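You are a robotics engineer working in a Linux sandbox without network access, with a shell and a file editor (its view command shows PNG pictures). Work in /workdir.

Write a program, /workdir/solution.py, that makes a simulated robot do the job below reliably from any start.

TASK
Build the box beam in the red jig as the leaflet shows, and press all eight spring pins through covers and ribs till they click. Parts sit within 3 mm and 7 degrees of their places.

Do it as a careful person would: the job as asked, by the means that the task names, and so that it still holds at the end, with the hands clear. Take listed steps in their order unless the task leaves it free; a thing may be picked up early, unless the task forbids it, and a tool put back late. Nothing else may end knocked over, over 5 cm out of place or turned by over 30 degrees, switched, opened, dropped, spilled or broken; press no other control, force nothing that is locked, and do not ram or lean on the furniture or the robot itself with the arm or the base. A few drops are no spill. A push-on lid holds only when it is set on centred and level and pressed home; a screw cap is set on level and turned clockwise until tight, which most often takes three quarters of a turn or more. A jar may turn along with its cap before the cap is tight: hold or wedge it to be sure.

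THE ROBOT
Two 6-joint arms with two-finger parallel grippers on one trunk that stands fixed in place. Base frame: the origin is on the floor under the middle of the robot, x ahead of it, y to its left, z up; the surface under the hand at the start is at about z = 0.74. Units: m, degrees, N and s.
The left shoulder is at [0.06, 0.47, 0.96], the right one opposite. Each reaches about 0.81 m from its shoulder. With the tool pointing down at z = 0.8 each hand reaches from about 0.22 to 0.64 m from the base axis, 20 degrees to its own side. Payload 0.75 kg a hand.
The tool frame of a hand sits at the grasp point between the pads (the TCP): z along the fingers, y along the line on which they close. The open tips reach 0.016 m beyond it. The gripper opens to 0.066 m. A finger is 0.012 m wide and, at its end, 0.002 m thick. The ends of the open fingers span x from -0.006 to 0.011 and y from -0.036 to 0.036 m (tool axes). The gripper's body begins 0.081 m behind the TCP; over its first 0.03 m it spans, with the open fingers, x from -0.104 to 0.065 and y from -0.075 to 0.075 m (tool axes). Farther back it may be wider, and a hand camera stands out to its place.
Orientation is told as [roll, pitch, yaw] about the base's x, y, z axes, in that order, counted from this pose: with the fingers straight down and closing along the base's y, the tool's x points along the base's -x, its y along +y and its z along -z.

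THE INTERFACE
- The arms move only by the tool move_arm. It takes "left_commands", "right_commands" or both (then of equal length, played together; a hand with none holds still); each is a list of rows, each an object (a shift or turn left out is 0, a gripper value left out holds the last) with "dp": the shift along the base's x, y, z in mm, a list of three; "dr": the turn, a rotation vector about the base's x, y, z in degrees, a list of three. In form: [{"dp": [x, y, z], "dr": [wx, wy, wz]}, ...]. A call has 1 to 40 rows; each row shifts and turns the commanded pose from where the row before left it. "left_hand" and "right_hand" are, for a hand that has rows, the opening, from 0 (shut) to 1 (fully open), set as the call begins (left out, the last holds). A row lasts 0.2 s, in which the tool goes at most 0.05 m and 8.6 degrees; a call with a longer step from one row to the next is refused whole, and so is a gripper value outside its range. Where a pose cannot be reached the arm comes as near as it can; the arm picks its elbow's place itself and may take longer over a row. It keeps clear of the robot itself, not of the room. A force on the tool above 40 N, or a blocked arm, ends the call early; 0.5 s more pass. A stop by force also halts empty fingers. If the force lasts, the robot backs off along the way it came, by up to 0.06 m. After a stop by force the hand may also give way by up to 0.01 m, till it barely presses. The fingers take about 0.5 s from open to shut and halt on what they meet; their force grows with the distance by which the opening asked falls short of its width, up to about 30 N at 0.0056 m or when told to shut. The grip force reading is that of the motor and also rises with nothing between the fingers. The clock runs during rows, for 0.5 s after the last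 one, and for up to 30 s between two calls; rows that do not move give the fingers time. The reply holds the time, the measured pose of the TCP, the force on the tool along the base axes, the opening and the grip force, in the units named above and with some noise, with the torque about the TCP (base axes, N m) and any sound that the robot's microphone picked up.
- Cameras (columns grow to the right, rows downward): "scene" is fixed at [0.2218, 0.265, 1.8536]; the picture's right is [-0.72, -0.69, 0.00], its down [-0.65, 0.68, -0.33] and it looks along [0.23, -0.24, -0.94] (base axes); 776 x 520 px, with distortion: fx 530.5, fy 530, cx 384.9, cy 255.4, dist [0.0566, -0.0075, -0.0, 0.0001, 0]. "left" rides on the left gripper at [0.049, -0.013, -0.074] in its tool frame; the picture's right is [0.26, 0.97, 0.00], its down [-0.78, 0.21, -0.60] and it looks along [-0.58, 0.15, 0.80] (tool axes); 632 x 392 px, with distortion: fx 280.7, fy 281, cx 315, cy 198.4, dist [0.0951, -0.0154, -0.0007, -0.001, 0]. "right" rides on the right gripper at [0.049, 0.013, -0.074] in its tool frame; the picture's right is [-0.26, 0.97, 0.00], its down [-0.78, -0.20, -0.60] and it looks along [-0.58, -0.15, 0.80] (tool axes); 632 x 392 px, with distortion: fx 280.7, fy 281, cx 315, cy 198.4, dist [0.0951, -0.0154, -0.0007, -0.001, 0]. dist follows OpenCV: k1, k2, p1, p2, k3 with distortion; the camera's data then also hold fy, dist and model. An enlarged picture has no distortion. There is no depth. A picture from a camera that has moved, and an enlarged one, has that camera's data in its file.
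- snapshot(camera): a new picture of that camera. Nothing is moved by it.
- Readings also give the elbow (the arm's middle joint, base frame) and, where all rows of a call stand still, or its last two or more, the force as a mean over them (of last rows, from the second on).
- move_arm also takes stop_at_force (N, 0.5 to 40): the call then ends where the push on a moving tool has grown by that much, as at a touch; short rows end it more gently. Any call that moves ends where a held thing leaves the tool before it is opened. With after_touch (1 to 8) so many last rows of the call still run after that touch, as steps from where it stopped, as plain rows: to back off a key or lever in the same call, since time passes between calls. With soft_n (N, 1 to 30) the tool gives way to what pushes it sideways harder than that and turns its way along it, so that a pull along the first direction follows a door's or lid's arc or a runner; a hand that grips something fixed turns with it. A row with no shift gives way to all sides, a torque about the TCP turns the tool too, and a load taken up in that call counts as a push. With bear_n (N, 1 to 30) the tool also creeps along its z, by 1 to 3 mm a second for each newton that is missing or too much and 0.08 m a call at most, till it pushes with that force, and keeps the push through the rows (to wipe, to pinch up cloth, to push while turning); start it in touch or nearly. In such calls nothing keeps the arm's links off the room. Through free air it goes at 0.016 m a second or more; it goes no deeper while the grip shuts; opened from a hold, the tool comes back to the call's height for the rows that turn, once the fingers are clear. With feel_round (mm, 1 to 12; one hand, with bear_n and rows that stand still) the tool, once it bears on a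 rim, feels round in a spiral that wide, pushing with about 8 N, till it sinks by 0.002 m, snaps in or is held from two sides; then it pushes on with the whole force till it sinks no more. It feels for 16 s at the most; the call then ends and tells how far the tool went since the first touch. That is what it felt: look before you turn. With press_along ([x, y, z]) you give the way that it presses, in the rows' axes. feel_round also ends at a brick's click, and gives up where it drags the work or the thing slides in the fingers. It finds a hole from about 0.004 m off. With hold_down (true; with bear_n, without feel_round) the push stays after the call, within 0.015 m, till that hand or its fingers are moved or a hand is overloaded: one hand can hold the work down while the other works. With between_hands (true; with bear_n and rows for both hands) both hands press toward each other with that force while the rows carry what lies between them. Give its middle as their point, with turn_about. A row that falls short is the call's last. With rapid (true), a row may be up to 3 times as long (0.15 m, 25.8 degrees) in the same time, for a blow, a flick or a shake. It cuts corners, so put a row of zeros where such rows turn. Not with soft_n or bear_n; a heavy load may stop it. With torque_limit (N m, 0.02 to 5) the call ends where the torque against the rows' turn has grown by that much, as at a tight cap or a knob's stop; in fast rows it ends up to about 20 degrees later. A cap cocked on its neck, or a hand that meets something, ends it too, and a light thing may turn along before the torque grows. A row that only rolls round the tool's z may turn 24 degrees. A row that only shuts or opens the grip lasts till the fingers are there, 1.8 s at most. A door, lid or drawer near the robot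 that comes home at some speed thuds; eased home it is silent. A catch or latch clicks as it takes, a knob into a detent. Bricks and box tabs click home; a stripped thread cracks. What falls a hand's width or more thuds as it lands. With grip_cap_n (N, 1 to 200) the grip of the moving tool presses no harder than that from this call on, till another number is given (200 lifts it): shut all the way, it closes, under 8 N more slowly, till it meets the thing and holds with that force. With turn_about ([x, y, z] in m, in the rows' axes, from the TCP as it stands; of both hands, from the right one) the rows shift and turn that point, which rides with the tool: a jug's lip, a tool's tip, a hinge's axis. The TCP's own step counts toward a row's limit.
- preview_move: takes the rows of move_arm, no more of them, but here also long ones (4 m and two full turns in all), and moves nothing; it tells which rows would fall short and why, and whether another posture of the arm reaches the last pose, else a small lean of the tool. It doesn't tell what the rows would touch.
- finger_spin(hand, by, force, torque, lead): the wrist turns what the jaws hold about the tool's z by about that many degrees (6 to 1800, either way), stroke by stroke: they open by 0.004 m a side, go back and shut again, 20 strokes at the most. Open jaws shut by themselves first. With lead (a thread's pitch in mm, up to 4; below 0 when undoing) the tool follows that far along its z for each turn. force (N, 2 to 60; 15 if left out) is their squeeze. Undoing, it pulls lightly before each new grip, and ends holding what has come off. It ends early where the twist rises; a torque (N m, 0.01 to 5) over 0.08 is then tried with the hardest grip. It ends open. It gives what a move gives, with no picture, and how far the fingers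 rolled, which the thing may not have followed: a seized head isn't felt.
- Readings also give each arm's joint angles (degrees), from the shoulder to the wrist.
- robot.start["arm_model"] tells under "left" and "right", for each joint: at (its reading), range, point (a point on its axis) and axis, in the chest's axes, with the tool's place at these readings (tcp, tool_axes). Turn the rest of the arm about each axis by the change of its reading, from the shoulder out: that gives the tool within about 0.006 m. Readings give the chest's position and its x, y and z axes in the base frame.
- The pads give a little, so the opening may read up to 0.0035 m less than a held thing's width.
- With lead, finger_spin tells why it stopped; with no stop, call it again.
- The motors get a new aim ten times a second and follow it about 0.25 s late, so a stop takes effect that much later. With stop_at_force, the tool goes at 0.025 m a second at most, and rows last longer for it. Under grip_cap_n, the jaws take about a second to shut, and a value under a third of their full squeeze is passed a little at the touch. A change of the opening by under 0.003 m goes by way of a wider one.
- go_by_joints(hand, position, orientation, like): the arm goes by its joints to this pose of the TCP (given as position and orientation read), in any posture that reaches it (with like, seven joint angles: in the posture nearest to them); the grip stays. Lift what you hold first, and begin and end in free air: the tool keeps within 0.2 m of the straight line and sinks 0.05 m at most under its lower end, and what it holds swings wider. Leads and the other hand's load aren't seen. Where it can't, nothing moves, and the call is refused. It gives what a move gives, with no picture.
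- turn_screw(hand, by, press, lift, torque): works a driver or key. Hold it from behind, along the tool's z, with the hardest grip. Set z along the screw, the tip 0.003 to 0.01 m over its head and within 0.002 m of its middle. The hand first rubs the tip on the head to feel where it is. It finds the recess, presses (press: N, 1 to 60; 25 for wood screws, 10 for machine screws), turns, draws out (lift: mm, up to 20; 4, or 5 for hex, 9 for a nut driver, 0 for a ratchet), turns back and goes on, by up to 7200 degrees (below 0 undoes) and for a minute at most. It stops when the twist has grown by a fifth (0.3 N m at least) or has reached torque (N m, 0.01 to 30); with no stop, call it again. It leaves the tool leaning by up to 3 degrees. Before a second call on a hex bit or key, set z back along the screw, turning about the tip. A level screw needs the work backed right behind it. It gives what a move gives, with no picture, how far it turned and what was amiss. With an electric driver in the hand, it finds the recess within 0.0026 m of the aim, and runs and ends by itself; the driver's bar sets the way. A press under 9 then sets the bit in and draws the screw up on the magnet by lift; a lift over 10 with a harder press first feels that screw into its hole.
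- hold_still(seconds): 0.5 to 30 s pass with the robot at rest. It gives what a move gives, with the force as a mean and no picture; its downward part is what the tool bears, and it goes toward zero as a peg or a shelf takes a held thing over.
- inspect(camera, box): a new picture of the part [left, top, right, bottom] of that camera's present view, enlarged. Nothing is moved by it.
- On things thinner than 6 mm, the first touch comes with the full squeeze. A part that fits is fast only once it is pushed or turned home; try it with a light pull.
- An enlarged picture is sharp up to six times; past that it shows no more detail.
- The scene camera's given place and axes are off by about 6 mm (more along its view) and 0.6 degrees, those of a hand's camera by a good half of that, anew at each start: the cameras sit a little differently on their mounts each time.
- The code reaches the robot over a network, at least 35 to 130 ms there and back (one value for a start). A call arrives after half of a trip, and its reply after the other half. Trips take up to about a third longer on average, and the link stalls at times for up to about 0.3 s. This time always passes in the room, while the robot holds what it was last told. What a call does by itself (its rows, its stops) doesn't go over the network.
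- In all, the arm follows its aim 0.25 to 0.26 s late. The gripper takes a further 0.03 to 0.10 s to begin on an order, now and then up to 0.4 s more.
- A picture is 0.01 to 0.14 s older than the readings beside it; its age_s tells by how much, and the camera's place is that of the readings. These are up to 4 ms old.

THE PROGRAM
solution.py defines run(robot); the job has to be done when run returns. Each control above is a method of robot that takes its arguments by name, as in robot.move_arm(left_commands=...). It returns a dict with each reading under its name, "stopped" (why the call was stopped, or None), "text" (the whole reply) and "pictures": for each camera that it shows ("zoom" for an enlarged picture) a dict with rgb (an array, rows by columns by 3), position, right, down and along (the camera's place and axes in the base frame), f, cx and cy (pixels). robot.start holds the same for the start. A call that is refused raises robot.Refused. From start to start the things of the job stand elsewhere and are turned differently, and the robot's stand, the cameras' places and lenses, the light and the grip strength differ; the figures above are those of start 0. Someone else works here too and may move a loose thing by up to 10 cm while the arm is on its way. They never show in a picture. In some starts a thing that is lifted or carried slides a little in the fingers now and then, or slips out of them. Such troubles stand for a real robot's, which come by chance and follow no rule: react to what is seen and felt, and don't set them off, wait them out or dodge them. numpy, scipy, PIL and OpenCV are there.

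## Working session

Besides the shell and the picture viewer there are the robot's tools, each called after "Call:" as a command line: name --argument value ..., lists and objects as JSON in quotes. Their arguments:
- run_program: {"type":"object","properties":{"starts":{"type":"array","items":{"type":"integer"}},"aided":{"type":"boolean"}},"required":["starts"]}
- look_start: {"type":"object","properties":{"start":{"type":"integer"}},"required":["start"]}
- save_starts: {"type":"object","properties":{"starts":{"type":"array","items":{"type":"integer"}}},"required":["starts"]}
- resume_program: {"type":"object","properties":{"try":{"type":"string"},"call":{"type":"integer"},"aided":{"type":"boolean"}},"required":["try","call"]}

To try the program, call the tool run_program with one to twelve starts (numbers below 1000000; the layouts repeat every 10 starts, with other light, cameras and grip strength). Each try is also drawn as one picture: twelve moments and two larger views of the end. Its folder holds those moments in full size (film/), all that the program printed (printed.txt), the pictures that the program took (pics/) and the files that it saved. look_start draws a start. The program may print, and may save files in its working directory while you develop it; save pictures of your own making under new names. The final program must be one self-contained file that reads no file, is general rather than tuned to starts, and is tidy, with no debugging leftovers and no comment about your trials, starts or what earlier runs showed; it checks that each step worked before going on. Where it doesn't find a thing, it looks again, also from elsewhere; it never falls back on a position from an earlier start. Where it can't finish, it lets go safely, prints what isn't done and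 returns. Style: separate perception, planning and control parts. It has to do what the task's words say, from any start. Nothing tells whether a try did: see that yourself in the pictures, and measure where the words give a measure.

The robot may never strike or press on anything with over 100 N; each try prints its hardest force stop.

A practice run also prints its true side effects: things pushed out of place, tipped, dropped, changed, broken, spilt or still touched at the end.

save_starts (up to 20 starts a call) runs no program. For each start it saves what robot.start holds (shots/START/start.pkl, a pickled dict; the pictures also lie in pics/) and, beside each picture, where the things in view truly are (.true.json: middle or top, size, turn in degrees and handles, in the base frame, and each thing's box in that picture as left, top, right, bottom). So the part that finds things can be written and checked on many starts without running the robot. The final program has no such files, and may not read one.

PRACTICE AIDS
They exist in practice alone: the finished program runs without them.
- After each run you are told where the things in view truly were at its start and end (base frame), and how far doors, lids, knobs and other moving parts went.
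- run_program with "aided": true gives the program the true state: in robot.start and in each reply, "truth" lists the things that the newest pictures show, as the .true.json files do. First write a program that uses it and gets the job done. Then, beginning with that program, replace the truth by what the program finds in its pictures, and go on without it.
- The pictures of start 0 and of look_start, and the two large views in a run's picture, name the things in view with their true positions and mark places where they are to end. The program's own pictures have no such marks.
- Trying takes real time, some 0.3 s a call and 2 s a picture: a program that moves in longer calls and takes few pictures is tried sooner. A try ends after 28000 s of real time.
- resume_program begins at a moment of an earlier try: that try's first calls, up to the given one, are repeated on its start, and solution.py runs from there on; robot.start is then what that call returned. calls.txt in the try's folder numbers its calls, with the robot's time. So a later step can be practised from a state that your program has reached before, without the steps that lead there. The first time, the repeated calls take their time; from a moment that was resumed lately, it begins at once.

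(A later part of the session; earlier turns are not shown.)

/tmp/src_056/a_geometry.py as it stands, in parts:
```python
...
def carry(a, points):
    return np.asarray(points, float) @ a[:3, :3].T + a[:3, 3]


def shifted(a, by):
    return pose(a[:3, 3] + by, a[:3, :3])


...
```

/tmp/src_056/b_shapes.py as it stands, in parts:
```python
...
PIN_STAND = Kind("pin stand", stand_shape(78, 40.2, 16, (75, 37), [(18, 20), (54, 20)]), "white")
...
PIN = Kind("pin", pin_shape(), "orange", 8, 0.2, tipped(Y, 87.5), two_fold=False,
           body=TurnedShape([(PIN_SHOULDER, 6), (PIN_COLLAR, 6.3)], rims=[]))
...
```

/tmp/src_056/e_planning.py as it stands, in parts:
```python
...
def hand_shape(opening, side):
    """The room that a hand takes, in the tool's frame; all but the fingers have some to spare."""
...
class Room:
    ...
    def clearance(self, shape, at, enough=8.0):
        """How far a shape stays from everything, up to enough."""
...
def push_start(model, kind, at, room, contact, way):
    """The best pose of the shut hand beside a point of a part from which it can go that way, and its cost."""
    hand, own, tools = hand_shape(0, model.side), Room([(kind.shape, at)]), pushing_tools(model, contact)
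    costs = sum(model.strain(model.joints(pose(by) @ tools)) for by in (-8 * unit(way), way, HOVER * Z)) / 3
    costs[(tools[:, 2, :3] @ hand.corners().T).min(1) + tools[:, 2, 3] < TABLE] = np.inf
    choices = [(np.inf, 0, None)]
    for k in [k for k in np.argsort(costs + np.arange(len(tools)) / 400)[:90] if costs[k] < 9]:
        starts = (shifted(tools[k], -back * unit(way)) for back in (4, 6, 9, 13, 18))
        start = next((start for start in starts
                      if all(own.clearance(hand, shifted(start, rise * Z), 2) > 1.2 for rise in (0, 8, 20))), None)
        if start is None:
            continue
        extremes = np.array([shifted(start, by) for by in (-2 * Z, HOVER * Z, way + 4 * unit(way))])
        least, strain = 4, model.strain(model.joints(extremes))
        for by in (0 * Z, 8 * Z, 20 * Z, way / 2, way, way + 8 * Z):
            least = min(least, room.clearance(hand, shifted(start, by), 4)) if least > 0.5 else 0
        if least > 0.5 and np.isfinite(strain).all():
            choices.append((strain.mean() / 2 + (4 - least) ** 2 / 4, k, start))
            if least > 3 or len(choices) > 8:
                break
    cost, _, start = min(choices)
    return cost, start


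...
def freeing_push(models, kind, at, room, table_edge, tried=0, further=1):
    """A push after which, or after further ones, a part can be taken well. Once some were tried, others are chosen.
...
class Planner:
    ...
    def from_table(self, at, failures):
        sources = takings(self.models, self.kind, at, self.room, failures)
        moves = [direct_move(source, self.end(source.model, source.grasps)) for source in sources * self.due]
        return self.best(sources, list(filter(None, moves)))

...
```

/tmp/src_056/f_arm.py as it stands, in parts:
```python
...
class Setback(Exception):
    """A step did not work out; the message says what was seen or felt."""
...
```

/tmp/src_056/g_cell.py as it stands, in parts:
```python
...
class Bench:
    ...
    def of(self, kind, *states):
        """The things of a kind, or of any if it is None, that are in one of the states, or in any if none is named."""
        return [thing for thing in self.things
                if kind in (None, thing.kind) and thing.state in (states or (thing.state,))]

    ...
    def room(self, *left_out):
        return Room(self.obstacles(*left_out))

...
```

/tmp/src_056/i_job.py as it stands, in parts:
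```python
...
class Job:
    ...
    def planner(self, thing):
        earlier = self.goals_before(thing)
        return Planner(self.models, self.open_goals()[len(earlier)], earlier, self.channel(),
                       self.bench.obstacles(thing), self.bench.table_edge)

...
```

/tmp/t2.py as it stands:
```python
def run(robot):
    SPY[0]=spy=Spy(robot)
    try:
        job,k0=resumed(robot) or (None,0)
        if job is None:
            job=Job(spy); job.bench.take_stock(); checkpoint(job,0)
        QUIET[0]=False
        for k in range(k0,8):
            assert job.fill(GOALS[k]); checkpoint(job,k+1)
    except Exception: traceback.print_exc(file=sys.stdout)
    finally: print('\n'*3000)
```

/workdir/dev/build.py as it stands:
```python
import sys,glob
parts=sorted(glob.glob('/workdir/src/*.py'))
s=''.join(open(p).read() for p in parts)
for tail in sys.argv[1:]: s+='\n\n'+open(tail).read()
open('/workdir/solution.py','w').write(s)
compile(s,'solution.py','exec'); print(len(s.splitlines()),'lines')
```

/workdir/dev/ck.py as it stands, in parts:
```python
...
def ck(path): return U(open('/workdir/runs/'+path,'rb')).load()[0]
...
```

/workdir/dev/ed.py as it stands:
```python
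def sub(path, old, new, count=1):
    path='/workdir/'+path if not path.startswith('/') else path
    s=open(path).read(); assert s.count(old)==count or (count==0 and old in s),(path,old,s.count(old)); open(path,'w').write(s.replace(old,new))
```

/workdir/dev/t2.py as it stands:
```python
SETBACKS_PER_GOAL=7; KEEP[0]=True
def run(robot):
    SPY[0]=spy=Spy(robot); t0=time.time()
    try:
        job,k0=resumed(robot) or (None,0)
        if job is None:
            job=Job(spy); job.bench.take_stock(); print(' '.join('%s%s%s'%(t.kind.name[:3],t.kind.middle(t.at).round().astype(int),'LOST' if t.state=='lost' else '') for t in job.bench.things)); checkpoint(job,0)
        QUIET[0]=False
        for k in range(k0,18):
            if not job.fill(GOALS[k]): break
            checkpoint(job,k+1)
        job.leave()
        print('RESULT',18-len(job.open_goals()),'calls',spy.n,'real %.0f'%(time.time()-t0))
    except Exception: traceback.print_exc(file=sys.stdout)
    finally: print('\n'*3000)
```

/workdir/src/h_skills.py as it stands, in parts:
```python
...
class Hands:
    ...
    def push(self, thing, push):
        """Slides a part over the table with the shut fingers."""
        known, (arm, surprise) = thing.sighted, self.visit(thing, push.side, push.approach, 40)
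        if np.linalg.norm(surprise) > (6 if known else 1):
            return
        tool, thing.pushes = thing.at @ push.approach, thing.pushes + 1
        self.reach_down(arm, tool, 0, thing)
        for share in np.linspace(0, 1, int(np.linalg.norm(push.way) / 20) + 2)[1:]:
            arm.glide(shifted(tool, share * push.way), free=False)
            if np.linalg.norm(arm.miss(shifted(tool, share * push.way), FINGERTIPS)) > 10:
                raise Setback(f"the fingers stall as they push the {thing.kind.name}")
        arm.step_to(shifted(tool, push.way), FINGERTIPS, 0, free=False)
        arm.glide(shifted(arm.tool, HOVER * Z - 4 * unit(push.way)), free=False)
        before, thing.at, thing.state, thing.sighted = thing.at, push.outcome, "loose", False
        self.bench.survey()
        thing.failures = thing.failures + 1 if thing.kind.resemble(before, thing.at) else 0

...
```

```bash
cd /workdir && cat > dev/t_l4b.py <<'E'
from lean import *
import time
for run,c in (('055_start124','ck_689'),):
    job=ck(run+'/'+c+'.pkl'); b=job.bench
    th=b.of(PIN,'loose')[0]
    st=b.of(PIN_STAND)[0].at
    print('pin',f1(th.at[:3,3]),f1(th.at[:3,2]),'failures',th.failures,th.pushes)
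    mv=job.planner(th).from_table(th.at,0); print('move',mv and mv.taking_cost)
    for tried in (0,1,2):
        t=time.time()
        p=freeing_push(job.models,PIN,th.at,b.room(th),b.table_edge,tried)
        tool=th.at@p.approach
        cl=[b.room(th).clearance(hand_shape(0,p.side),shifted(tool,s*p.way),6) for s in np.linspace(0,1,13)]
        print(tried,'%.1fs'%(time.time()-t),p.side,'own %.1f after %.1f'%(p.own,p.afterwards),'way',f1(p.way),'tip',f1(carry(tool,[2.5,0,16])),'z',f1(tool[:3,2]*10),'clear',f1(cl))
E
cd dev && timeout 250 python3 -u t_l4b.py; cd .. && python3 - <<'E'
import sys; sys.path.insert(0,'dev')
from ed import sub
sub('src/e_planning.py',"""        for by in (0 * Z, 8 * Z, 20 * Z, way / 2, way, way + 8 * Z):
""","""        for by in (0 * Z, way, 8 * Z, 20 * Z, way + 8 * Z, *np.linspace(0 * Z, way, stops)[1:-1]):
""")
sub('src/e_planning.py',"""    choices = [(np.inf, 0, None)]
    for k in [k for k in np.argsort(costs + np.arange(len(tools)) / 400)""","""    choices, stops = [(np.inf, 0, None)], int(np.linalg.norm(way) / 5) + 2
    for k in [k for k in np.argsort(costs + np.arange(len(tools)) / 400)""")
E
cd dev && timeout 250 python3 -u t_l4b.py
```

```text
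pin [533.8 -413.8 745.2] [-1.0 0.0 0.1] failures 0 0
move 0.8260532459966782
0 0.6s right own 2.3 after 0.0 way [-55.1 -21.2 0.0] tip [542.4 -411.6 742.5] z [1.5 3.4 -9.3] clear [3.2 4.8 6.0 6.0 6.0 6.0 6.0 6.0 6.0 6.0 6.0 6.0 6.0]
1 0.9s right own 2.1 after 0.4 way [54.3 -23.0 0.0] tip [477.0 -409.1 741.4] z [-0.0 0.0 -10.0] clear [6.0 6.0 2.5 0.5 1.9 3.6 5.0 6.0 6.0 6.0 6.0 6.0 6.0]
2 1.0s right own 2.1 after 0.4 way [54.3 -23.0 0.0] tip [477.0 -409.1 741.4] z [-0.0 0.0 -10.0] clear [6.0 6.0 2.5 0.5 1.9 3.6 5.0 6.0 6.0 6.0 6.0 6.0 6.0]
pin [533.8 -413.8 745.2] [-1.0 0.0 0.1] failures 0 0
move 0.8260532459966782
0 0.7s right own 2.3 after 0.0 way [-55.1 -21.2 0.0] tip [542.4 -411.6 742.5] z [1.5 3.4 -9.3] clear [3.2 4.8 6.0 6.0 6.0 6.0 6.0 6.0 6.0 6.0 6.0 6.0 6.0]
1 0.9s right own 2.2 after 0.4 way [54.3 -23.0 0.0] tip [476.4 -409.0 741.4] z [-0.0 0.0 -10.0] clear [6.0 3.7 3.7 3.8 3.8 3.9 3.9 4.8 6.0 6.0 6.0 6.0 6.0]
2 1.0s right own 2.2 after 0.4 way [54.3 -23.0 0.0] tip [476.4 -409.0 741.4] z [-0.0 0.0 -10.0] clear [6.0 3.7 3.7 3.8 3.8 3.9 3.9 4.8 6.0 6.0 6.0 6.0 6.0]
```

```bash
cd /workdir && dev/part.sh 055_start124 676 730 170 | grep -v 'glide\|seen_pl' | head -70; cat src/h_skills.py | sed -n 1,58p
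```

```text
 [676] hold #0 0.54/0.52 0.56/0.54 d [0.3 0 -0.2 -0.1 -0.1 0]
 [678] step h20 [-1.0 -0.4 19.6] rot 0.7
 [679] step h16 [-0.3 -0.2 15.8] rot 0.9
 [680] hold #0 0.57/0.53 0.59/0.54 d [0 -0.1 -0.1 -0.1 0.1 0]
 [681] step h13 [0.5 0 13.0] rot 1.0
 [682] step h9 [1.2 1.4 9.9] rot 0.4
 [683] press 4 at [487.2 -139.5 828.8] F [-2.4 -4.9 4.4] w 12.8
 [684] press 8 at [486.9 -139.5 827.1] F [-0.7 0.5 7.7] w 12.8
 [685] press 11 at [486.5 -139.8 824.4] F [0.9 1.2 9.8] w 12.8
 [686] move_arm: heard: snap
 [686] press 14 at [485.2 -140.5 819.1] F [1.1 1.8 11.5] w 12.8
 [687] press 0 at [485.3 -140.2 819.3] F [-1.3 -1.4 -1.1] w 12.8
 [688] grip 32 -> 31.5 force 0
=== checkpoint call 689 (goal 17) t=1534 cpu=87
PICK pin [511. -413. 746.] by right t52L o65.0 w45.0 sk[0 0] cost 1.7 final False
 [692] resting_fit 0.64/0.59 n185 d [-0.9 0 -0.2 0.8 -0.1 -0.5]
 [692] resting_fit 0.50/0.45 n95 d [-1.7 1.8 0.1 0 -0.5 1.7]
 [692] resting_fit 0.33/0.22 n98 d [1.3 1.0 0 0 0.4 -1.2]
PUSH pin [510. -412. 746.] by right t0L way [55. -21. 0.]
 [695] resting_fit 0.74/0.68 n151 d [-0.8 0.8 0 0 0 0.2]
 [695] resting_fit 0.52/0.40 n85 d [-0.6 0.1 -0.1 0 -0.2 -0.7]
 [695] resting_fit 0.37/0.29 n83 d [0.7 0.6 0 0 -0.2 -0.2]
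 [697] step h4 [-0.6 -0.2 3.8] rot 0.2
 [698] step h0 [-0.3 0.6 0] rot 0.5
 [699] move_arm: stopped in row 7 (right hand): the force on the tool passed its limit at 54 N (the readings are from after the stop); the commanded pose is now the measu
!! [699] the right arm's move ended early: stopped in row 7 (right hand): the force on the tool passed its limit at 54 N (the readings are from after the stop)
the right arm's move ended early: stopped in row 7 (right hand): the force on the tool passed its limit at 54 N (the readings are from after the stop); the commanded pose
SURVEY pin[525 -431 746]
PICK pin [525. -431. 746.] by right t3H o24 w12 sk[0 0] cost 0.4 final False
 [713] resting_fit 0.75/0.68 n261 d [-0.1 0.1 -0.3 0.1 0.2 0.1]
 [713] resting_fit 0.52/0.43 n101 d [-2.6 2.1 -0.1 0.1 -0.2 0.4]
 [713] resting_fit 0.33/0.25 n95 d [-2.9 2.1 -0.1 -0.1 0.3 -0.9]
 [715] step h4 [0 1.0 3.1] rot 0.7
 [716] step h0 [0.5 0.1 -0.2] rot 0.9
 [717] grip 0 -> 11.1 force 10.8
 [718] grip 0 -> 10.8 force 32.7
 [720] hold #0 0.34/0.28 0.39/0.34 0.41/0.36 d [0.7 0.3 0 0 0.1 0.1]
SET DOWN [287. 18. 745.] t3H
 [723] hold #0 0.41/0.36 0.45/0.42 0.45/0.44 d [-0.2 0 -0.1 0 0 0.2]
 [725] step h3 [-1.1 0.4 2.7] rot 0.5
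 [726] step h-1 [-0.6 0.9 -0.3] rot 0.6
 [727] grip 32 -> 31.6 force 0
PICK pin [300. 1. 746.] by right t40H o32 w12 sk[0 0] cost 0 final True


# ======================================================================================
# CONTROL: handling the parts
# ======================================================================================

FINGERTIPS = np.array([2.5, 0, 16])
CHANNEL_STAGES = (13, 4), (10, 4), (0, 11.5)  # heights to aim at on the way down, each with what it may be missed by
WEB_STAGES = (36, 3.5), (27, 4), (21, 4), (17, 4), (8, 3.5), (0, 10.5)
PIN_LEAD = 1.0  # a held pin looks this much farther from its hand's camera than it is
PIN_PROBES = [np.zeros(3)] + [radius * about_z(first + angle)[:, 0] for radius, first in ((2.2, 0), (3.8, 30))
                              for angle in (0, 180, 60, 240, 120, 300)]


class Hands:
    """Picks parts up, passes them on, sets them down and builds them in. A step that fails raises a Setback."""

    def __init__(self, bench):
        self.bench = bench

    def visit(self, thing, side, approach, opening):
        """Brings a hand near a part that lies about, for a close look. Gives the arm and how far the part was off."""
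        bench, arm, before = self.bench, self.bench.summon(side), thing.at
        lookout = stand_off(arm.model, shifted(thing.at @ approach, 10 * Z), arm.carried(opening), bench.room())
        arm.travel(lookout, bench.room(), opening)
        view = arm.look()
        for stand in bench.of(PIN_STAND):
            if Room([(stand.kind.shape, stand.at)]).clearance(thing.kind.shape, thing.at, 25) < 25:
                bench.recognise(view, stand)
        if not bench.recognise(view, thing):
            bench.refute(thing)
            raise Setback(f"the {thing.kind.name} is not where it was")
        thing.sighted = True
        return arm, gap(before, thing.at)

    def reach_down(self, arm, tool, opening, thing, width=0):
        """Lowers the fingers beside a part of some width. If the table would stop one, they close in on the way."""
        landing = (hand_on_table(opening, arm.side, tool)[1] - tool)[2, 3]
        complaint = f"the fingers don't get down beside the {thing.kind.name}"
        arm.glide(shifted(tool, HOVER * Z), shifted(tool, (landing + 11) * Z), opening=opening)
        arm.lower(tool, FINGERTIPS, (landing + 4, landing * (landing > 3)), 3 + landing * (landing <= 3), complaint)
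        if landing > 3:
            arm.grip(min(width + 7, opening))
            arm.lower(tool, FINGERTIPS, (1,), landing + 3, complaint)

    def pick_up(self, thing, move):
        """Takes a part. Leaves it if a close look shows that the planned grasp won't do."""
        arm, surprise = self.visit(thing, move.side, move.approach, move.opening)
        room = self.bench.room(thing)
        if np.linalg.norm(surprise[3:]) > 30 or not move.still_fits(arm.model, thing.kind, thing.at, room):
            return
        tool, thing.haunts = thing.at @ move.approach, [thing.at]
        self.reach_down(arm, tool, move.opening, thing, move.grasp.width)
        self.close_on(arm, thing, move.grasp, move.twist)
        arm.glide(shifted(arm.tool, HOVER * Z))
        self.check_hold(arm, arm.look())

    def push(self, thing, push):
```

```bash
cd /workdir && python3 - <<'E'
import sys; sys.path.insert(0,'dev')
from ed import sub
sub('src/h_skills.py',"""int(np.linalg.norm(push.way) / 20) + 2)[1:]:""","""int(np.linalg.norm(push.way) / 15) + 2)[1:]:""")
sub('src/h_skills.py',"""FINGERTIPS)) > 10:
                raise Setback(f"the fingers stall""","""FINGERTIPS)) > 7:
                raise Setback(f"the fingers stall""")
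E
sed -n 118,400p src/h_skills.py
```

```text
            raise Setback(f"the {thing.kind.name} is not seen in the fingers")
        slide = gap(expected, fit.at)
        thing.at, thing.in_hand = fit.at, inverse(arm.tool) @ fit.at
        return max(np.linalg.norm(slide[:3]), np.linalg.norm(slide[3:]))

    def let_go(self, arm, state):
        """Opens the fingers as far as there is room, and lifts the hand off the part."""
        thing, room = arm.load, self.bench.room()
        thing.at, thing.state, arm.load = arm.tool @ thing.in_hand, state, None
        openings = [min(thing.grasp.width + spare, FULL_OPENING) for spare in SPARES + (4,)]
        tools = [shifted(arm.tool, rise * Z) for rise in (0, 10, 24)]
        roomy = [opening for opening in openings
                 if all(room.clearance(hand_shape(opening, arm.side), tool, 2) > 1.5 for tool in tools)]
        arm.grip((roomy + openings[-1:])[0])
        self.withdraw(arm)

    def withdraw(self, arm):
        above = raised(arm.model, shifted(arm.tool, HOVER * Z), np.zeros((1, 3)), 0)
        arm.glide(above, stand_off(arm.model, above, arm.carried(), self.bench.room(), 25))

    def set_down(self, arm, destination):
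        """Puts the held part on the table. Keeps it if it turns out to have slipped far."""
        thing = arm.load
        arm.travel(shifted(destination @ inverse(thing.in_hand), HOVER * Z), self.bench.room())
        if self.check_hold(arm, arm.look()) > 5:
            return
        tool, point = destination @ inverse(thing.in_hand), thing.kind.middle(thing.in_hand)
        arm.glide(shifted(tool, 22 * Z), shifted(tool, 9 * Z))
        arm.step_to(tool, point, 3)
        arm.step_to(tool, point, -1, free=False)
        self.let_go(arm, "loose")
        thing.at = shifted(destination, (thing.kind.middle(thing.at) - thing.kind.middle(destination)) * [1, 1, 0])
        thing.failures = 0

    def discard(self, arm):
        """Lowers a part onto free table, however it sits in the fingers, and lets it go."""
        tool = dropping_tool(arm.model, self.bench.room(), self.bench.table_edge)
        arm.travel(shifted(tool, 75 * Z), self.bench.room())
        for height in range(66, 0, -7):
            arm.step_to(tool, FINGERTIPS, height, free=False)
            if arm.height(tool, FINGERTIPS) > height + 3.5:
                break
        self.let_go(arm, "lost")

    def back_off(self, arm):
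        """After a setback: lifts the hand clear, and sees whether it still holds its part. A stuck part is let go."""
        if arm.load and not arm.holds_something():
            thing, arm.load = arm.load, None
            thing.at, thing.state = arm.tool @ thing.in_hand, "lost"
            thing.haunts.append(thing.at)
        try:
            arm.glide(raised(arm.model, arm.tool, np.zeros((1, 3)), arm.tool[2, 3] + 45), free=False)
        except Setback:
            if not (arm.load and "force" in str(arm.reply["stopped"])):
                raise
            self.let_go(arm, "lost")
        if arm.load:
            try:
                self.check_hold(arm, arm.look())
            except Setback:
                self.discard(arm)

    def hand_over(self, giver, move):
        """Holds the part out; the other hand looks at it, comes along its fingers and takes it."""
        bench, thing, taker = self.bench, giver.load, self.bench.other(giver)
        giver.travel(move.destination @ inverse(thing.in_hand), bench.room())
        self.check_hold(giver, giver.look())
        tool, opening = thing.at @ move.taker.approach, min(thing.grasp.width + 16, FULL_OPENING)
        taker.travel(shifted(tool, -90 * tool[:3, 2]), bench.room_for(taker), move.taker.opening)
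        try:
            taker.glide(shifted(tool, -45 * tool[:3, 2]))
            screens = [(fingers_shape(giver.width), giver.tool)]
            fit = fit_shape([taker.look()], thing.kind.shape, thing.at, doubt(3, 1), screens)
            if fit.support < 0.35:
                raise Setback(f"the {taker.side} hand doesn't see the {thing.kind.name} that is held out")
            thing.at, tool = fit.at, fit.at @ move.taker.approach
            taker.glide(shifted(tool, -25 * tool[:3, 2]), tool)
            taker.nudge(taker.miss(tool, 16 * Z))
            self.close_on(taker, thing, move.taker.grasp)
            giver.load = None
            giver.grip(opening)
        finally:
            idle = taker if giver.load else giver
            idle.glide(shifted(idle.tool, -90 * idle.tool[:3, 2]))
            bench.park(idle)
        self.check_hold(taker, taker.look())

    def look_across(self, holder, destination):
        """The other hand looks at a part that is held over its place, from a side that the holder's camera lacks.

        Gives the pose to aim at, which makes up for what the holder's camera has got wrong.
        """
        bench, thing, other = self.bench, holder.load, self.bench.other(holder)
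        tool = best_view(other.model, thing.kind.middle(thing.at), (240, 300, 380), bench.room_for(other),
                         lambda sight: 5 * (1 - abs(sight @ holder.tool[:3, 1])))
        if tool is None:
            return destination
        other.travel(tool, bench.room_for(other), FULL_OPENING)
        holder.take(other.reply)
        thing.at = holder.tool @ thing.in_hand
        view = bench.true_up(other.look(), destination)
        close = other.look(view.box_round(thing.kind.shape, thing.at, 3))
        close.camera = view.camera
        bench.park(other)
        slip = thing.slip_doubt(holder.tool, 4, 8, 1.0)
        spread = slip + doubt(0.6, 0.3) + doubt_along(thing.at[:3, 3] - close.camera[:3, 3], 3)
        fit = fit_shape([close], thing.kind.shape, thing.at, spread, [(fingers_shape(holder.width), holder.tool)])
        if not fit.shows(thing.kind):
            return destination
        return destination @ inverse(nudged(thing.at, slip @ np.linalg.solve(spread, gap(thing.at, fit.at)))) @ thing.at

    def aim_at(self, arm, aim, leeway=4.0):
        """Looks at the held part and at the beam; gives a pose in the beam as this arm has to aim at it."""
        view = arm.look()
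        if self.check_hold(arm, view) > leeway:
            raise Setback(f"the {arm.load.kind.name} has slid in the fingers")
        return self.bench.seen_place(view, aim)

    def build_in(self, arm, goal, destination):
        """Puts the held part in its place. Keeps it if it turns out to have slipped far."""
        bench, thing = self.bench, arm.load
        above, thing.haunts[1:] = shifted(destination @ inverse(thing.in_hand), (goal.rise + 10) * Z), [destination]
        arm.travel(stand_off(arm.model, above, arm.carried(), bench.room(), 25), bench.room())
        view = arm.look()
        if self.check_hold(arm, view) > 5:
            return
        place, aim, arm.sounds = bench.seen_place(view, destination), destination, []
        if thing.kind is BAFFLE or thing.kind is not CHANNEL and thing.failures % 2:
            aim = self.look_across(arm, destination)
        elif thing.kind is PIN:
            aim = shifted(destination, PIN_LEAD * unit((destination - view.camera)[:3, 3] * [1, 1, 0]))
        insert = {COVER: self.slip_in, PIN: self.plug_in}.get(thing.kind, self.lower_in)
        insert(arm, goal, place @ inverse(destination) @ aim, aim)
        self.let_go(arm, "perched")
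        self.check_set(arm, thing, destination, by_sight=thing.kind is not PIN)

    def lower_in(self, arm, goal, place, aim):
        """Lowers a channel, rib or baffle between its guides, which take it the last bit of the way.

        Ears are kept to the near side of their notches, since an arm that bears on something slides outward.
        """
        thing = arm.load
        near = -1.8 * aim[:3, 0] * (aim[:3, 0] @ arm.model.outward(arm.tool))
        within, stages = (3.0, CHANNEL_STAGES) if thing.kind is CHANNEL else (1.0, WEB_STAGES)
        arm.line_up(place @ inverse(thing.in_hand), thing.in_hand[:3, 3], goal.rise + 3, within)
        tool, foot = self.aim_at(arm, aim) @ inverse(thing.in_hand), thing.in_hand[:3, 3]
        for height, leeway in stages:
            if arm.height(tool, foot) > height + 1:
                arm.step_to(shifted(tool, near * (height > 15)), foot, height, free=False)
            for force in (5, 8, 11):
                if arm.height(tool, foot) > height + leeway:
                    arm.press(force)
                    self.aim_at(arm, aim)
                    tool = shifted(tool, -arm.miss(tool, foot) * [1, 1, 0])
            if arm.height(tool, foot) > height + leeway:
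                raise Setback(f"the {thing.kind.name} is held up, {arm.height(tool, foot):.0f} mm short")

    def slip_in(self, arm, goal, place, aim):
        """A cover has no lead-in. It goes in askew and leans on the farther baffle, then on the far wall.

        That way the shoulder keeps turning one way, and the sagging arm is pushed into the corner, not out of it.
        """
        thing, away = arm.load, aim[:3, 3] - arm.linkage.shoulder
        far_end, far_side = (unit(axis * [1, 1, 0]) * np.sign(axis @ away) for axis in aim[:3, :2].T)

        def askew(along, across, pitch, roll):
            step = np.r_[along * far_end + across * far_side, np.cross(Z, pitch * far_end + roll * far_side)]
            return nudged(place, step) @ inverse(thing.in_hand)

        arm.line_up(askew(-3, -3, 5, 0), thing.in_hand[:3, 3], goal.rise + 12, 1.5)
        place, foot = self.aim_at(arm, aim), thing.in_hand[:3, 3]
        arm.lower(askew(-3, -3, 5, 0), foot, (34, 29), 2.5, "the cover doesn't get past the first baffle")
        arm.lower(askew(0.8, -3, 5, 0), foot, (25, 19), 2.5, "the cover doesn't get past the second baffle")
        arm.glide(shifted(askew(0, -3, 0, 6), 13 * Z), free=False)
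        place, foot = self.aim_at(arm, aim), thing.in_hand[:3, 3]
        arm.lower(askew(0, -3, 0, 6), foot, (9.5, 6), 1.8, "the cover doesn't get past the far wall")
        arm.lower(askew(0, 3.5, 0, 6), foot, (4.5, 2.5), 3.5, "the cover doesn't get down on the ribs")

    def plug_in(self, arm, goal, place, aim):
        """Probes for the hole with the pin's tip, then presses the pin in. A pin that stays out isn't let go.

        In its hole a pin gives way to a light push; on the cover it doesn't, and a hard one would topple it.
        """
        thing = arm.load
        for offset in PIN_PROBES[:7 + 6 * (thing.failures > 1)]:
            arm.line_up(shifted(place, offset) @ inverse(thing.in_hand), thing.in_hand[:3, 3], goal.rise + 4, 0.8)
            place = self.aim_at(arm, aim)
            probe, tip = shifted(place, offset) @ inverse(thing.in_hand), thing.in_hand[:3, 3]
            arm.step_to(probe, tip, goal.rise + 1)
            arm.step_to(probe, tip, goal.rise - 3, free=False)
            arm.press(4)
            touching = arm.height(probe, tip)
            arm.press(8)
            if arm.height(probe, tip) < min(touching - 0.8, goal.rise - 3):
                break
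        else:
            raise Setback("the pin doesn't find its hole")
        with contextlib.suppress(Setback):
            self.press_in(arm, probe, tip, (11, 14, 17))
        if not ("snap" in arm.sounds or self.may_have_locked(arm, place)):
            raise Setback("the pin doesn't go in")

    def may_have_locked(self, arm, place):
        """Whether the held pin may be so deep in its hole that lifting it would pull the beam apart."""
        try:
            self.check_hold(arm, arm.look())
        except Setback:
            return True
        return sunk(arm.load.at, place)

    def press_in(self, arm, home, point, forces):
        """Bears down on a pin ever harder, till it snaps or a point of the tool has passed its home place.

        A pin snaps a little before it is right down, so one that may have stopped there gets one more press.
        """
        begin = arm.miss(home, point)
        try:
            for force in forces:
                if "snap" in arm.sounds:
                    if arm.height(home, point) > -0.5:
                        arm.press(force)
                    break
                if arm.height(home, point) < -2:
                    break
                if np.linalg.norm((arm.miss(home, point) - begin)[:2]) > 2 + force / 5:
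                    raise Setback("the pin slides aside")
                arm.press(force)
        finally:
            arm.press(0)

    def press_home(self, thing, destination):
        """Pinches the plunger of a pin that stands in its hole, draws it upright, and bears down on its collar."""
        bench = self.bench
        move = pressing_move([arm.model for arm in bench.arms], destination, bench.room(thing))
        if move is None:
            raise Setback("no hand gets at the standing pin")
        arm, standing = bench.summon(move.side), thing.at[2, 3] - destination[2, 3]
        above = shifted(destination @ move.approach, (standing + 10) * Z)
        arm.travel(stand_off(arm.model, above, arm.carried(move.opening), bench.room(), 25), bench.room(), move.opening)
        home = bench.seen_place(arm.look(), destination) @ move.approach
        point = carry(inverse(move.approach), move.grasp.point)
        lean = (carry(thing.at, PIN_COLLAR * Z) - carry(destination, PIN_COLLAR * Z)) * [1, 1, 0]
        over, arm.sounds = shifted(home, lean), []
        arm.line_up(over, point, standing + 10, 1.2)
        arm.lower(over, point, (standing + 5, standing + 1.5), 3, "the fingers don't get down beside the plunger")
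        arm.grip(0)
        try:
            if not arm.holds_something():
                thing.state = "lost"
                raise Setback("the fingers miss the plunger")
            if np.linalg.norm(lean) > 2:
                arm.step_to(home, point, standing + 1, free=False)
            self.press_in(arm, home, point, (8, 11, 14, 17, 20, 24))
        finally:
            arm.grip(move.opening)
        self.withdraw(arm)
        self.check_set(arm, thing, destination)

    def check_set(self, arm, thing, destination, by_sight=True):
        """Looks from two sides, or three if in doubt, whether a part that was let go sits in its place.

        A pin that has snapped is home. A silent one that only looks home is pressed once more before it counts.
        """
        bench, kind = self.bench, thing.kind
        if kind is PIN and "snap" in arm.sounds:
            thing.at, thing.state = destination, "set"
            return
        views, spreads = [bench.true_up(arm.look(), destination)], [doubt(0.6, 0.8), doubt(3, 5), doubt(8, 15)]
        for _ in range(2):
            view = bench.look_at(kind.middle(destination), 45, views)
            views += [bench.true_up(view, destination)] if view else []
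            fit = likeliest_fit(views, kind, destination, spreads, bench.shapes(thing))
            if fit.shows(kind) and kind.agree(fit.at, destination):
                break
        if not fit.shows(kind) or bench.occupied(thing, fit.at):
            thing.state = "lost"
            raise Setback(f"the {kind.name} is not seen in its place")
        if not (by_sight and kind.agree(fit.at, destination)):
            thing.at = fit.at
            raise Setback(f"the {kind.name} isn't home")
        thing.at, thing.state = fit.at if kind is CHANNEL else destination, "set"
```

```bash
cd /workdir && cat src/g_cell.py
```

```text
# ======================================================================================
# CONTROL: what is known of the table, and how the robot looks for it
# ======================================================================================

SURVEYED = np.array([200, -680]), np.array([900, 680])
SEARCHED = [np.array([x, side * y, TABLE]) for side in (-1, 1)
            for x, y in ((400, 110), (650, 110), (720, 350), (560, 520), (400, 350))]
JIG_NOOKS = np.array([(190, 0, 0), (-190, 0, 0), (0, 70, 0), (0, -70, 0)])


class Thing:
    """A thing on the bench. It is loose on the table, held, set in the beam, perched on something, fixed, or lost.

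    Its haunts are where it is looked for if it slips: where it was taken from, where it was going, where it was lost.
    """

    def __init__(self, kind, at, state="loose"):
        self.kind, self.at, self.state = kind, at, state
        self.in_hand, self.grasp, self.haunts = None, None, []
        self.failures, self.pushes, self.sighted = 0, 0, False

    def lies(self):
        return self.state not in ("held", "lost")

    def settle(self, at):
        """Takes a pose that a hand's camera has found."""
        self.at, self.state, self.sighted = self.kind.tidy(at), "loose" if self.kind.lies_flat(at) else "perched", True

    def held_grasp(self):
        return Grasp(inverse(self.in_hand), self.grasp.point, self.grasp.width, 0, self.grasp.fine)

    def slip_doubt(self, tool, slide, swing, side):
        """Doubt about a held part, which may slide and swing between the pads, but only a little across them."""
        lever = -(tool @ self.in_hand)[:3, :3] @ self.grasp.point
        return doubt((slide, side / 3 + 0.1, slide), (side, swing, side), tool, lever)


def covered(view, things):
    """The pixels that these things take up."""
    taken = np.zeros(view.seen.shape, bool)
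    for thing in filter(Thing.lies, things):
        rim = 1 if thing.state == "loose" else 7
        taken |= cv2.dilate(silhouette(view, thing.kind.shape, thing.at), np.ones((rim, rim))) > 0
    return taken


class Bench:
    """The two arms, the cameras, and the things that they have found."""

    def __init__(self, robot):
        self.robot = robot
        self.arms = [Arm(robot, "left"), Arm(robot, "right")]
        self.things, self.table_edge, self.refuted = [], 290.0, []
        self.scene = View(robot.start["pictures"]["scene"])

    def of(self, kind, *states):
        """The things of a kind, or of any if it is None, that are in one of the states, or in any if none is named."""
        return [thing for thing in self.things
                if kind in (None, thing.kind) and thing.state in (states or (thing.state,))]

    def shapes(self, *left_out):
        return [(thing.kind.shape, thing.at) for thing in self.things if thing not in left_out and thing.lies()]

    def obstacles(self, *left_out):
        return self.shapes(*left_out) + [(PLATFORM, np.eye(4))]

    def room(self, *left_out):
        return Room(self.obstacles(*left_out))

    def other(self, arm):
        return self.arms[arm is self.arms[0]]

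    def room_for(self, arm):
        other = self.other(arm)
        return Room(self.obstacles() + [(shape, other.tool @ at) for shape, at in other.carried()])

    def park(self, *arms):
        for arm in arms:
            arm.park(self.room_for(arm))

    def summon(self, side):
        """The arm of that side, once the other is out of its way."""
        arm = self.arms[side == "right"]
        self.park(self.other(arm))
        return arm

    def look_at(self, target, slope, earlier_views=()):
        """A hand's picture of a place from about that many degrees above the table, from a new side if it can be."""
        sights = [unit(target - view.camera[:3, 3]) for view in earlier_views]

        def dislike(sight):
            repeats = sum(max(4 - angle_between(sight, earlier) / 10, 0) for earlier in sights)
            return ((90 - angle_between(sight, -Z) - slope) / 20) ** 2 + repeats

        for arm in sorted(self.arms, key=lambda arm: np.linalg.norm(target - arm.linkage.shoulder) + 250 * arm.parked):
            tool = best_view(arm.model, target, (170, 230, 310), self.room(), dislike)
            if tool is not None:
                self.summon(arm.side).travel(tool, self.room(), FULL_OPENING)
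                return arm.look()
        return None

    def recognise(self, view, thing):
        """Takes the pose of a thing that lies about from a hand's picture; tells whether it was there."""
        kind, screens = thing.kind, self.shapes(thing)
        if thing.state == "perched":
            fit = likeliest_fit([view], kind, thing.at, [doubt(1, 1.5), doubt(3, 6)], screens)
        else:
            fit = resting_fit(view, kind, thing.at, screens)
        there = fit.shows(kind, thing.at)
        if there:
            thing.at = kind.tidy(fit.at)
        doubtful = not fit.shows(kind) or thing.state == "loose" and buried(kind, fit.at, screens) > 4
        if doubtful and (kind in PLATES or thing.state == "perched"):
            for fit in self.leaning_fits(view, thing, kind.middle(thing.at), 70)[:1]:
                if fit.merit > 0.48:
                    thing.settle(fit.at)
                    return True
        return there

    def occupied(self, thing, at):
        """Whether another thing of the same kind is known to be there."""
        return any(thing.kind.overlap(at, other.at)
                   for other in self.of(thing.kind) if other is not thing and other.lies())

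    def refute(self, thing):
        """Gives a thing up for lost; only a hand's camera may find it in the same place again."""
        thing.state = "lost"
        self.refuted.append((thing.kind, thing.at))

    def seen_place(self, view, place):
        """Where a pose in the beam lies for this picture's arm, going by the jig and by what is built."""
        marks = [thing for thing in self.of(JIG) + self.of(None, "set") if thing.kind is not PIN]
        screens = [(thing.kind.shape, thing.at)
                   for thing in self.of(None, "held", "loose", "perched") + self.of(PIN, "set")]
        beam = joined([(thing.kind.shape, inverse(place) @ thing.at) for thing in marks])
        fit = fit_shape([view], beam, place, doubt(1.5, 0.3), screens)
        return fit.at if fit.shows(JIG) else place

    def true_up(self, view, place):
        """The view, with its camera moved so that the beam round that place is seen where it is."""
        view.camera = place @ inverse(self.seen_place(view, place)) @ view.camera
        return view

    def scene_views(self, low, high):
        """Enlarged pictures of the scene camera that cover a patch of the table."""
        grid = np.stack(np.meshgrid(*(np.arange(a, b, 20.0) for a, b in zip(low, high)), [TABLE]), -1).reshape(-1, 3)
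        pixels = self.scene.project(grid)
        pixels = pixels[self.scene.shows(pixels)]
        distance = np.linalg.norm(np.median(grid, axis=0) - self.scene.camera[:3, 3])
        size = self.scene.size * min(0.8 * self.scene.f / distance, 1.0)
        views = []
        while len(pixels):
            corner = np.clip(pixels[pixels[:, 0].argmin()] - 20, 0, None)
            corner[1] = pixels[pixels[:, 0] < corner[0] + size[0] - 20, 1].min() - 20
            corner = np.clip(corner, 0, self.scene.size - size)
            box = np.r_[corner, corner + size].astype(int).tolist()
            views.append(View(self.robot.inspect(camera="scene", box=box)["pictures"]["zoom"], self.scene.camera))
            first = np.where(corner > 0, corner + 8, -1)
            last = np.where(corner + size < self.scene.size - 1, corner + size - 8, 1e4)
            pixels = pixels[~((pixels > first) & (pixels < last)).all(1)]
        return views

    def calibrate(self, jig):
        """Each hand looks at the jig and at its own fingers from several sides. Gives the jig's true pose."""
        calibration = Calibration([arm.model for arm in self.arms], jig)
        for arm in self.arms:
            outward = 1 if arm.side == "left" else -1
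            for tilt, swing, roll, opening in ((5, 0, 0, 66), (25, -40, -60, 50), (35, 0, -140, 66),
                                               (45, 25, 120, 36), (20, 45, 70, 66), (30, -35, 160, 50)):
                target = calibration.jig()[:3, 3] + 50 * outward * Y
                tool = viewpoint(arm.model, target, 230, tilt, outward * swing, outward * roll)
                arm.travel(tool, self.room(), opening)
                view = arm.look()
                view.camera, view.screens = np.eye(4), []
                fit = fit_shape([view], fingers_shape(arm.width), arm.model.told_fingers, doubt(4.5, 0.35))
                if fit.support > 0.5:
                    calibration.see_fingers(arm.model, fit)
                view.camera, view.screens = arm.model.camera(arm.q), [(fingers_shape(arm.width), arm.tool)]
                spread = calibration.expected_doubt(arm.model, arm.q)
                fit = fit_shape([view], JIG.shape, calibration.jig(), spread, tries=10)
                if fit.support > 0.5:
                    calibration.see_jig(arm.model, arm.q, inverse(view.camera) @ fit.at, fit.spread)
            self.park(arm)
        return calibration.jig()

    def close_views(self, places):
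        """The hands' pictures of some places, each with its place; they are taken only when asked for.

        A place that comes again is seen from another side.
        """
        views = {}
        for place in places:
            earlier = views.setdefault(tuple(place), [])
            view = self.look_at(place, 55 if earlier else 70, earlier)
            if view is not None:
                earlier.append(view)
                yield view, place

    def find_jig(self, top):
        """The jig's rough pose: in this top view or, failing that, in a picture of a hand's camera."""
        close_tops = (from_above(view, place, 300) for view, place in self.close_views(SEARCHED))
        for view in itertools.chain([top], close_tops):
            for fit in find_resting(view, self.unexplained(view, colour_masks(view), JIG), JIG):
                return fit.at
        raise Setback("the jig is not to be seen")

    def take_stock(self):
        """Finds the jig, calibrates arms and scene camera on it, and finds everything else."""
        self.park(*self.arms)
        views = self.scene_views(*SURVEYED)
        top = top_view(views, *SURVEYED, 0.8)
        self.add_leaflet(top, colour_masks(top))
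        rough_jig = self.find_jig(top)
        seen = fit_shape([top], JIG.shape, rough_jig, doubt((8, 8, 12), (0.1, 0.1, 1))).at
        jig = self.calibrate(rough_jig)
        self.scene.camera = shifted(self.scene.camera, (TABLE - seen[2, 3]) * Z)
        self.scene.camera = jig @ inverse(level_pose((*seen[:2, 3], TABLE), yaw_of(seen))) @ self.scene.camera
        for view in views:
            view.camera = self.scene.camera
        self.things = []
        self.first_survey(top_view(views, *SURVEYED, 0.8), jig)
        self.search()

    def add_leaflet(self, top, masks):
        leaflet = find_leaflet(top, masks)
        if leaflet is not None:
            self.things.append(Thing(LEAFLET, leaflet, "fixed"))

    def unexplained(self, view, masks, kind):
        """The pixels of a kind's colour that no known thing takes up. Things may lie on the jig, pins on anything."""
        others = [thing for thing in self.things
                  if (thing.kind in (LEAFLET, PIN) if kind is PIN else thing.kind is not JIG)]
        return masks[kind.colour] & ~covered(view, others)

    def first_survey(self, top, jig):
        masks = colour_masks(top)
        self.table_edge = find_table_edge(top)
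        self.add_leaflet(top, masks)
        self.things.append(Thing(JIG, jig, "fixed"))
        for fit in find_resting(top, self.unexplained(top, masks, PIN_STAND), PIN_STAND)[:1]:
            self.things.append(Thing(PIN_STAND, fit.at, "fixed"))
        for fit in find_resting(top, self.unexplained(top, masks, FULL_RACK), FULL_RACK)[:1]:
            self.things += [Thing(RACK, fit.at, "fixed")] + [Thing(BAFFLE, fit.at @ slot) for slot in RACK_SLOTS]
        for kind in (CHANNEL, RIB, BAFFLE, COVER, PIN):
            self.things += [Thing(kind, np.eye(4), "lost") for _ in range(kind.count - len(self.of(kind)))]
        self.find_lost(top, masks)

    def find_lost(self, view, masks, refuted=()):
        """Gives the lost things the places at which the picture shows things of their kind, but for refuted ones.

        A thing keeps the pose that a hand's camera has found if the picture agrees with it.
        """
        for kind in (CHANNEL, RIB, BAFFLE, COVER, PIN):
            for rests in (kind.rests[:1], kind.rests[1:]):
                if not (rests and self.of(kind, "lost")):
                    continue
                for fit in find_resting(view, self.unexplained(view, masks, kind), kind, rests, self.shapes()):
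                    lost, clear = self.of(kind, "lost"), fit.merit > (0.38 if kind is PIN else 0.52)
                    taken = [at for other, at in refuted if other is kind]
                    taken += [thing.at for thing in self.of(kind) if thing.lies()]
                    if lost and clear and not any(kind.overlap(fit.at, at) for at in taken):
                        thing = min(lost, key=lambda thing: kind.apart(thing.at, fit.at))
                        thing.state, thing.sighted = "loose", thing.sighted and kind.resemble(thing.at, fit.at)
                        thing.at = thing.at if thing.sighted else kind.tidy(fit.at)

    def colour_weights(self, view, thing):
        """How far each pixel of a hand's picture speaks for a small part being there. The fingers say nothing."""
        kind = thing.kind
        view.seen = cv2.dilate(silhouette(view, *view.screens[0]), np.ones((9, 9))) == 0
        known = covered(view, [other for other in self.things
                               if other is not thing and other.kind in (kind, PIN, RACK, LEAFLET)])
        for jig in self.of(JIG) * (kind is BAFFLE):
            known |= cv2.dilate(silhouette(view, jig_blocks(), jig.at), np.ones((7, 7))) > 0
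        return (np.where(shade_mask(view, kind), np.where(known, 0.1, 1), -0.7) * view.seen).astype(np.float32)

    def leaning_fits(self, view, thing, place, reach, hints=()):
        """The best few distinct fits of a thing that needn't lie flat.

        They start from its haunts and other hints, from its last pose, and from where its colour is left over.
        """
        kind, screens = thing.kind, self.shapes(thing)
        others = [other for other in self.of(kind) + self.of(LEAFLET) + self.of(RACK) if other is not thing]
        spreads = [doubt(1, 1.5), doubt(4, 6)]
        fits = [likeliest_fit([view], kind, at, spreads, screens) for at in [*thing.haunts, *hints]]
        if kind in PLATES:
            top = from_above(view, place, reach)
            left_over = colour_masks(top)[kind.colour] & ~covered(top, others)
            fallen = shifted(thing.at, buried(kind, thing.at, screens) * Z)
            guesses = [thing.at] if kind is CHANNEL else kind.flips(thing.at)
            guesses += [fallen] + colour_guesses(top, left_over, kind)
            fits += [leaning_fit(view, kind, guess, screens) for guess in guesses]
        if kind is not CHANNEL:
            weights = self.colour_weights(view, thing)
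            fits += tumbled_fits(view, weights, kind, place, reach, screens)
            for fit in fits:
                fit.merit += max(colour_match(view, weights, kind, fit.at) - 0.4, 0) / 4
        best, fewest = [], 38 if kind is PIN else 60
        for fit in sorted(fits, key=lambda fit: -fit.merit):
            sound = fit.points > fewest and fit.firmness > 0.22 and not self.occupied(thing, fit.at)
            if sound and not any(kind.alike(fit.at, other.at) for other in best):
                best.append(fit)
        return best[:3]

    def find_leaning(self, view, thing, place):
        """A thing in an odd pose is easily mistaken, so a look from another side has to bear the last one out."""
        kind, views, fits = thing.kind, [view], self.leaning_fits(view, thing, place, 200)
        while fits and fits[0].merit > 0.42 and len(views) < 3:
            middle = kind.middle(fits[0].at)
            views.append(self.look_at(middle, 50, views))
            if views[-1] is None:
                return
            earlier, fits = fits, self.leaning_fits(views[-1], thing, middle, 60, [fit.at for fit in fits])
            pairs = [(one.merit + two.merit, max(one, two, key=lambda fit: fit.merit))
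                     for one in earlier for two in fits if two.merit > 0.4 and kind.alike(one.at, two.at)]
            merit, fit = max(pairs, key=lambda pair: pair[0], default=(0, None))
            if merit > 0.93:
                return thing.settle(fit.at)

    def survey(self):
        """Finds the loose things anew, but for the baffles, which stand nearly edge-on to the scene camera."""
        self.park(*self.arms)
        top = top_view(self.scene_views(*SURVEYED), *SURVEYED, 0.8)
        for thing in self.of(None, "loose"):
            if thing.kind is not BAFFLE:
                thing.state = "lost"
        self.find_lost(top, colour_masks(top), self.refuted)
        self.search()

    def search(self):
        """Looks for the lost things with the hands' cameras: where they may have fallen, then all over the table.

        Last come the places round the jig, which hides small things from most sides.
        """
        traces = [thing.kind.middle(at) for thing in self.of(None, "lost") for at in [thing.at] + thing.haunts]
        traces = [np.r_[trace[:2], TABLE + 30] for trace in traces if trace[2] > TABLE - 10]
        nooks = [carry(jig.at, nook) for jig in self.of(JIG) for nook in JIG_NOOKS]
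        places = itertools.takewhile(lambda _: self.of(None, "lost"), traces + SEARCHED + 2 * (traces + nooks))
        for view, place in self.close_views(places):
            top = from_above(view, place, 200)
            self.find_lost(top, colour_masks(top))
            for thing in self.of(None, "lost"):
                self.find_leaning(view, thing, place)
```

```bash
cd /workdir && rm -f dev/resume.txt; awk 'length>120' src/*.py; cp -r src /tmp/src_057 && python3 dev/build.py dev/tail.py dev/t2.py && python3 -m pyflakes solution.py 2>/dev/null | head
```

```text
3201 lines
```

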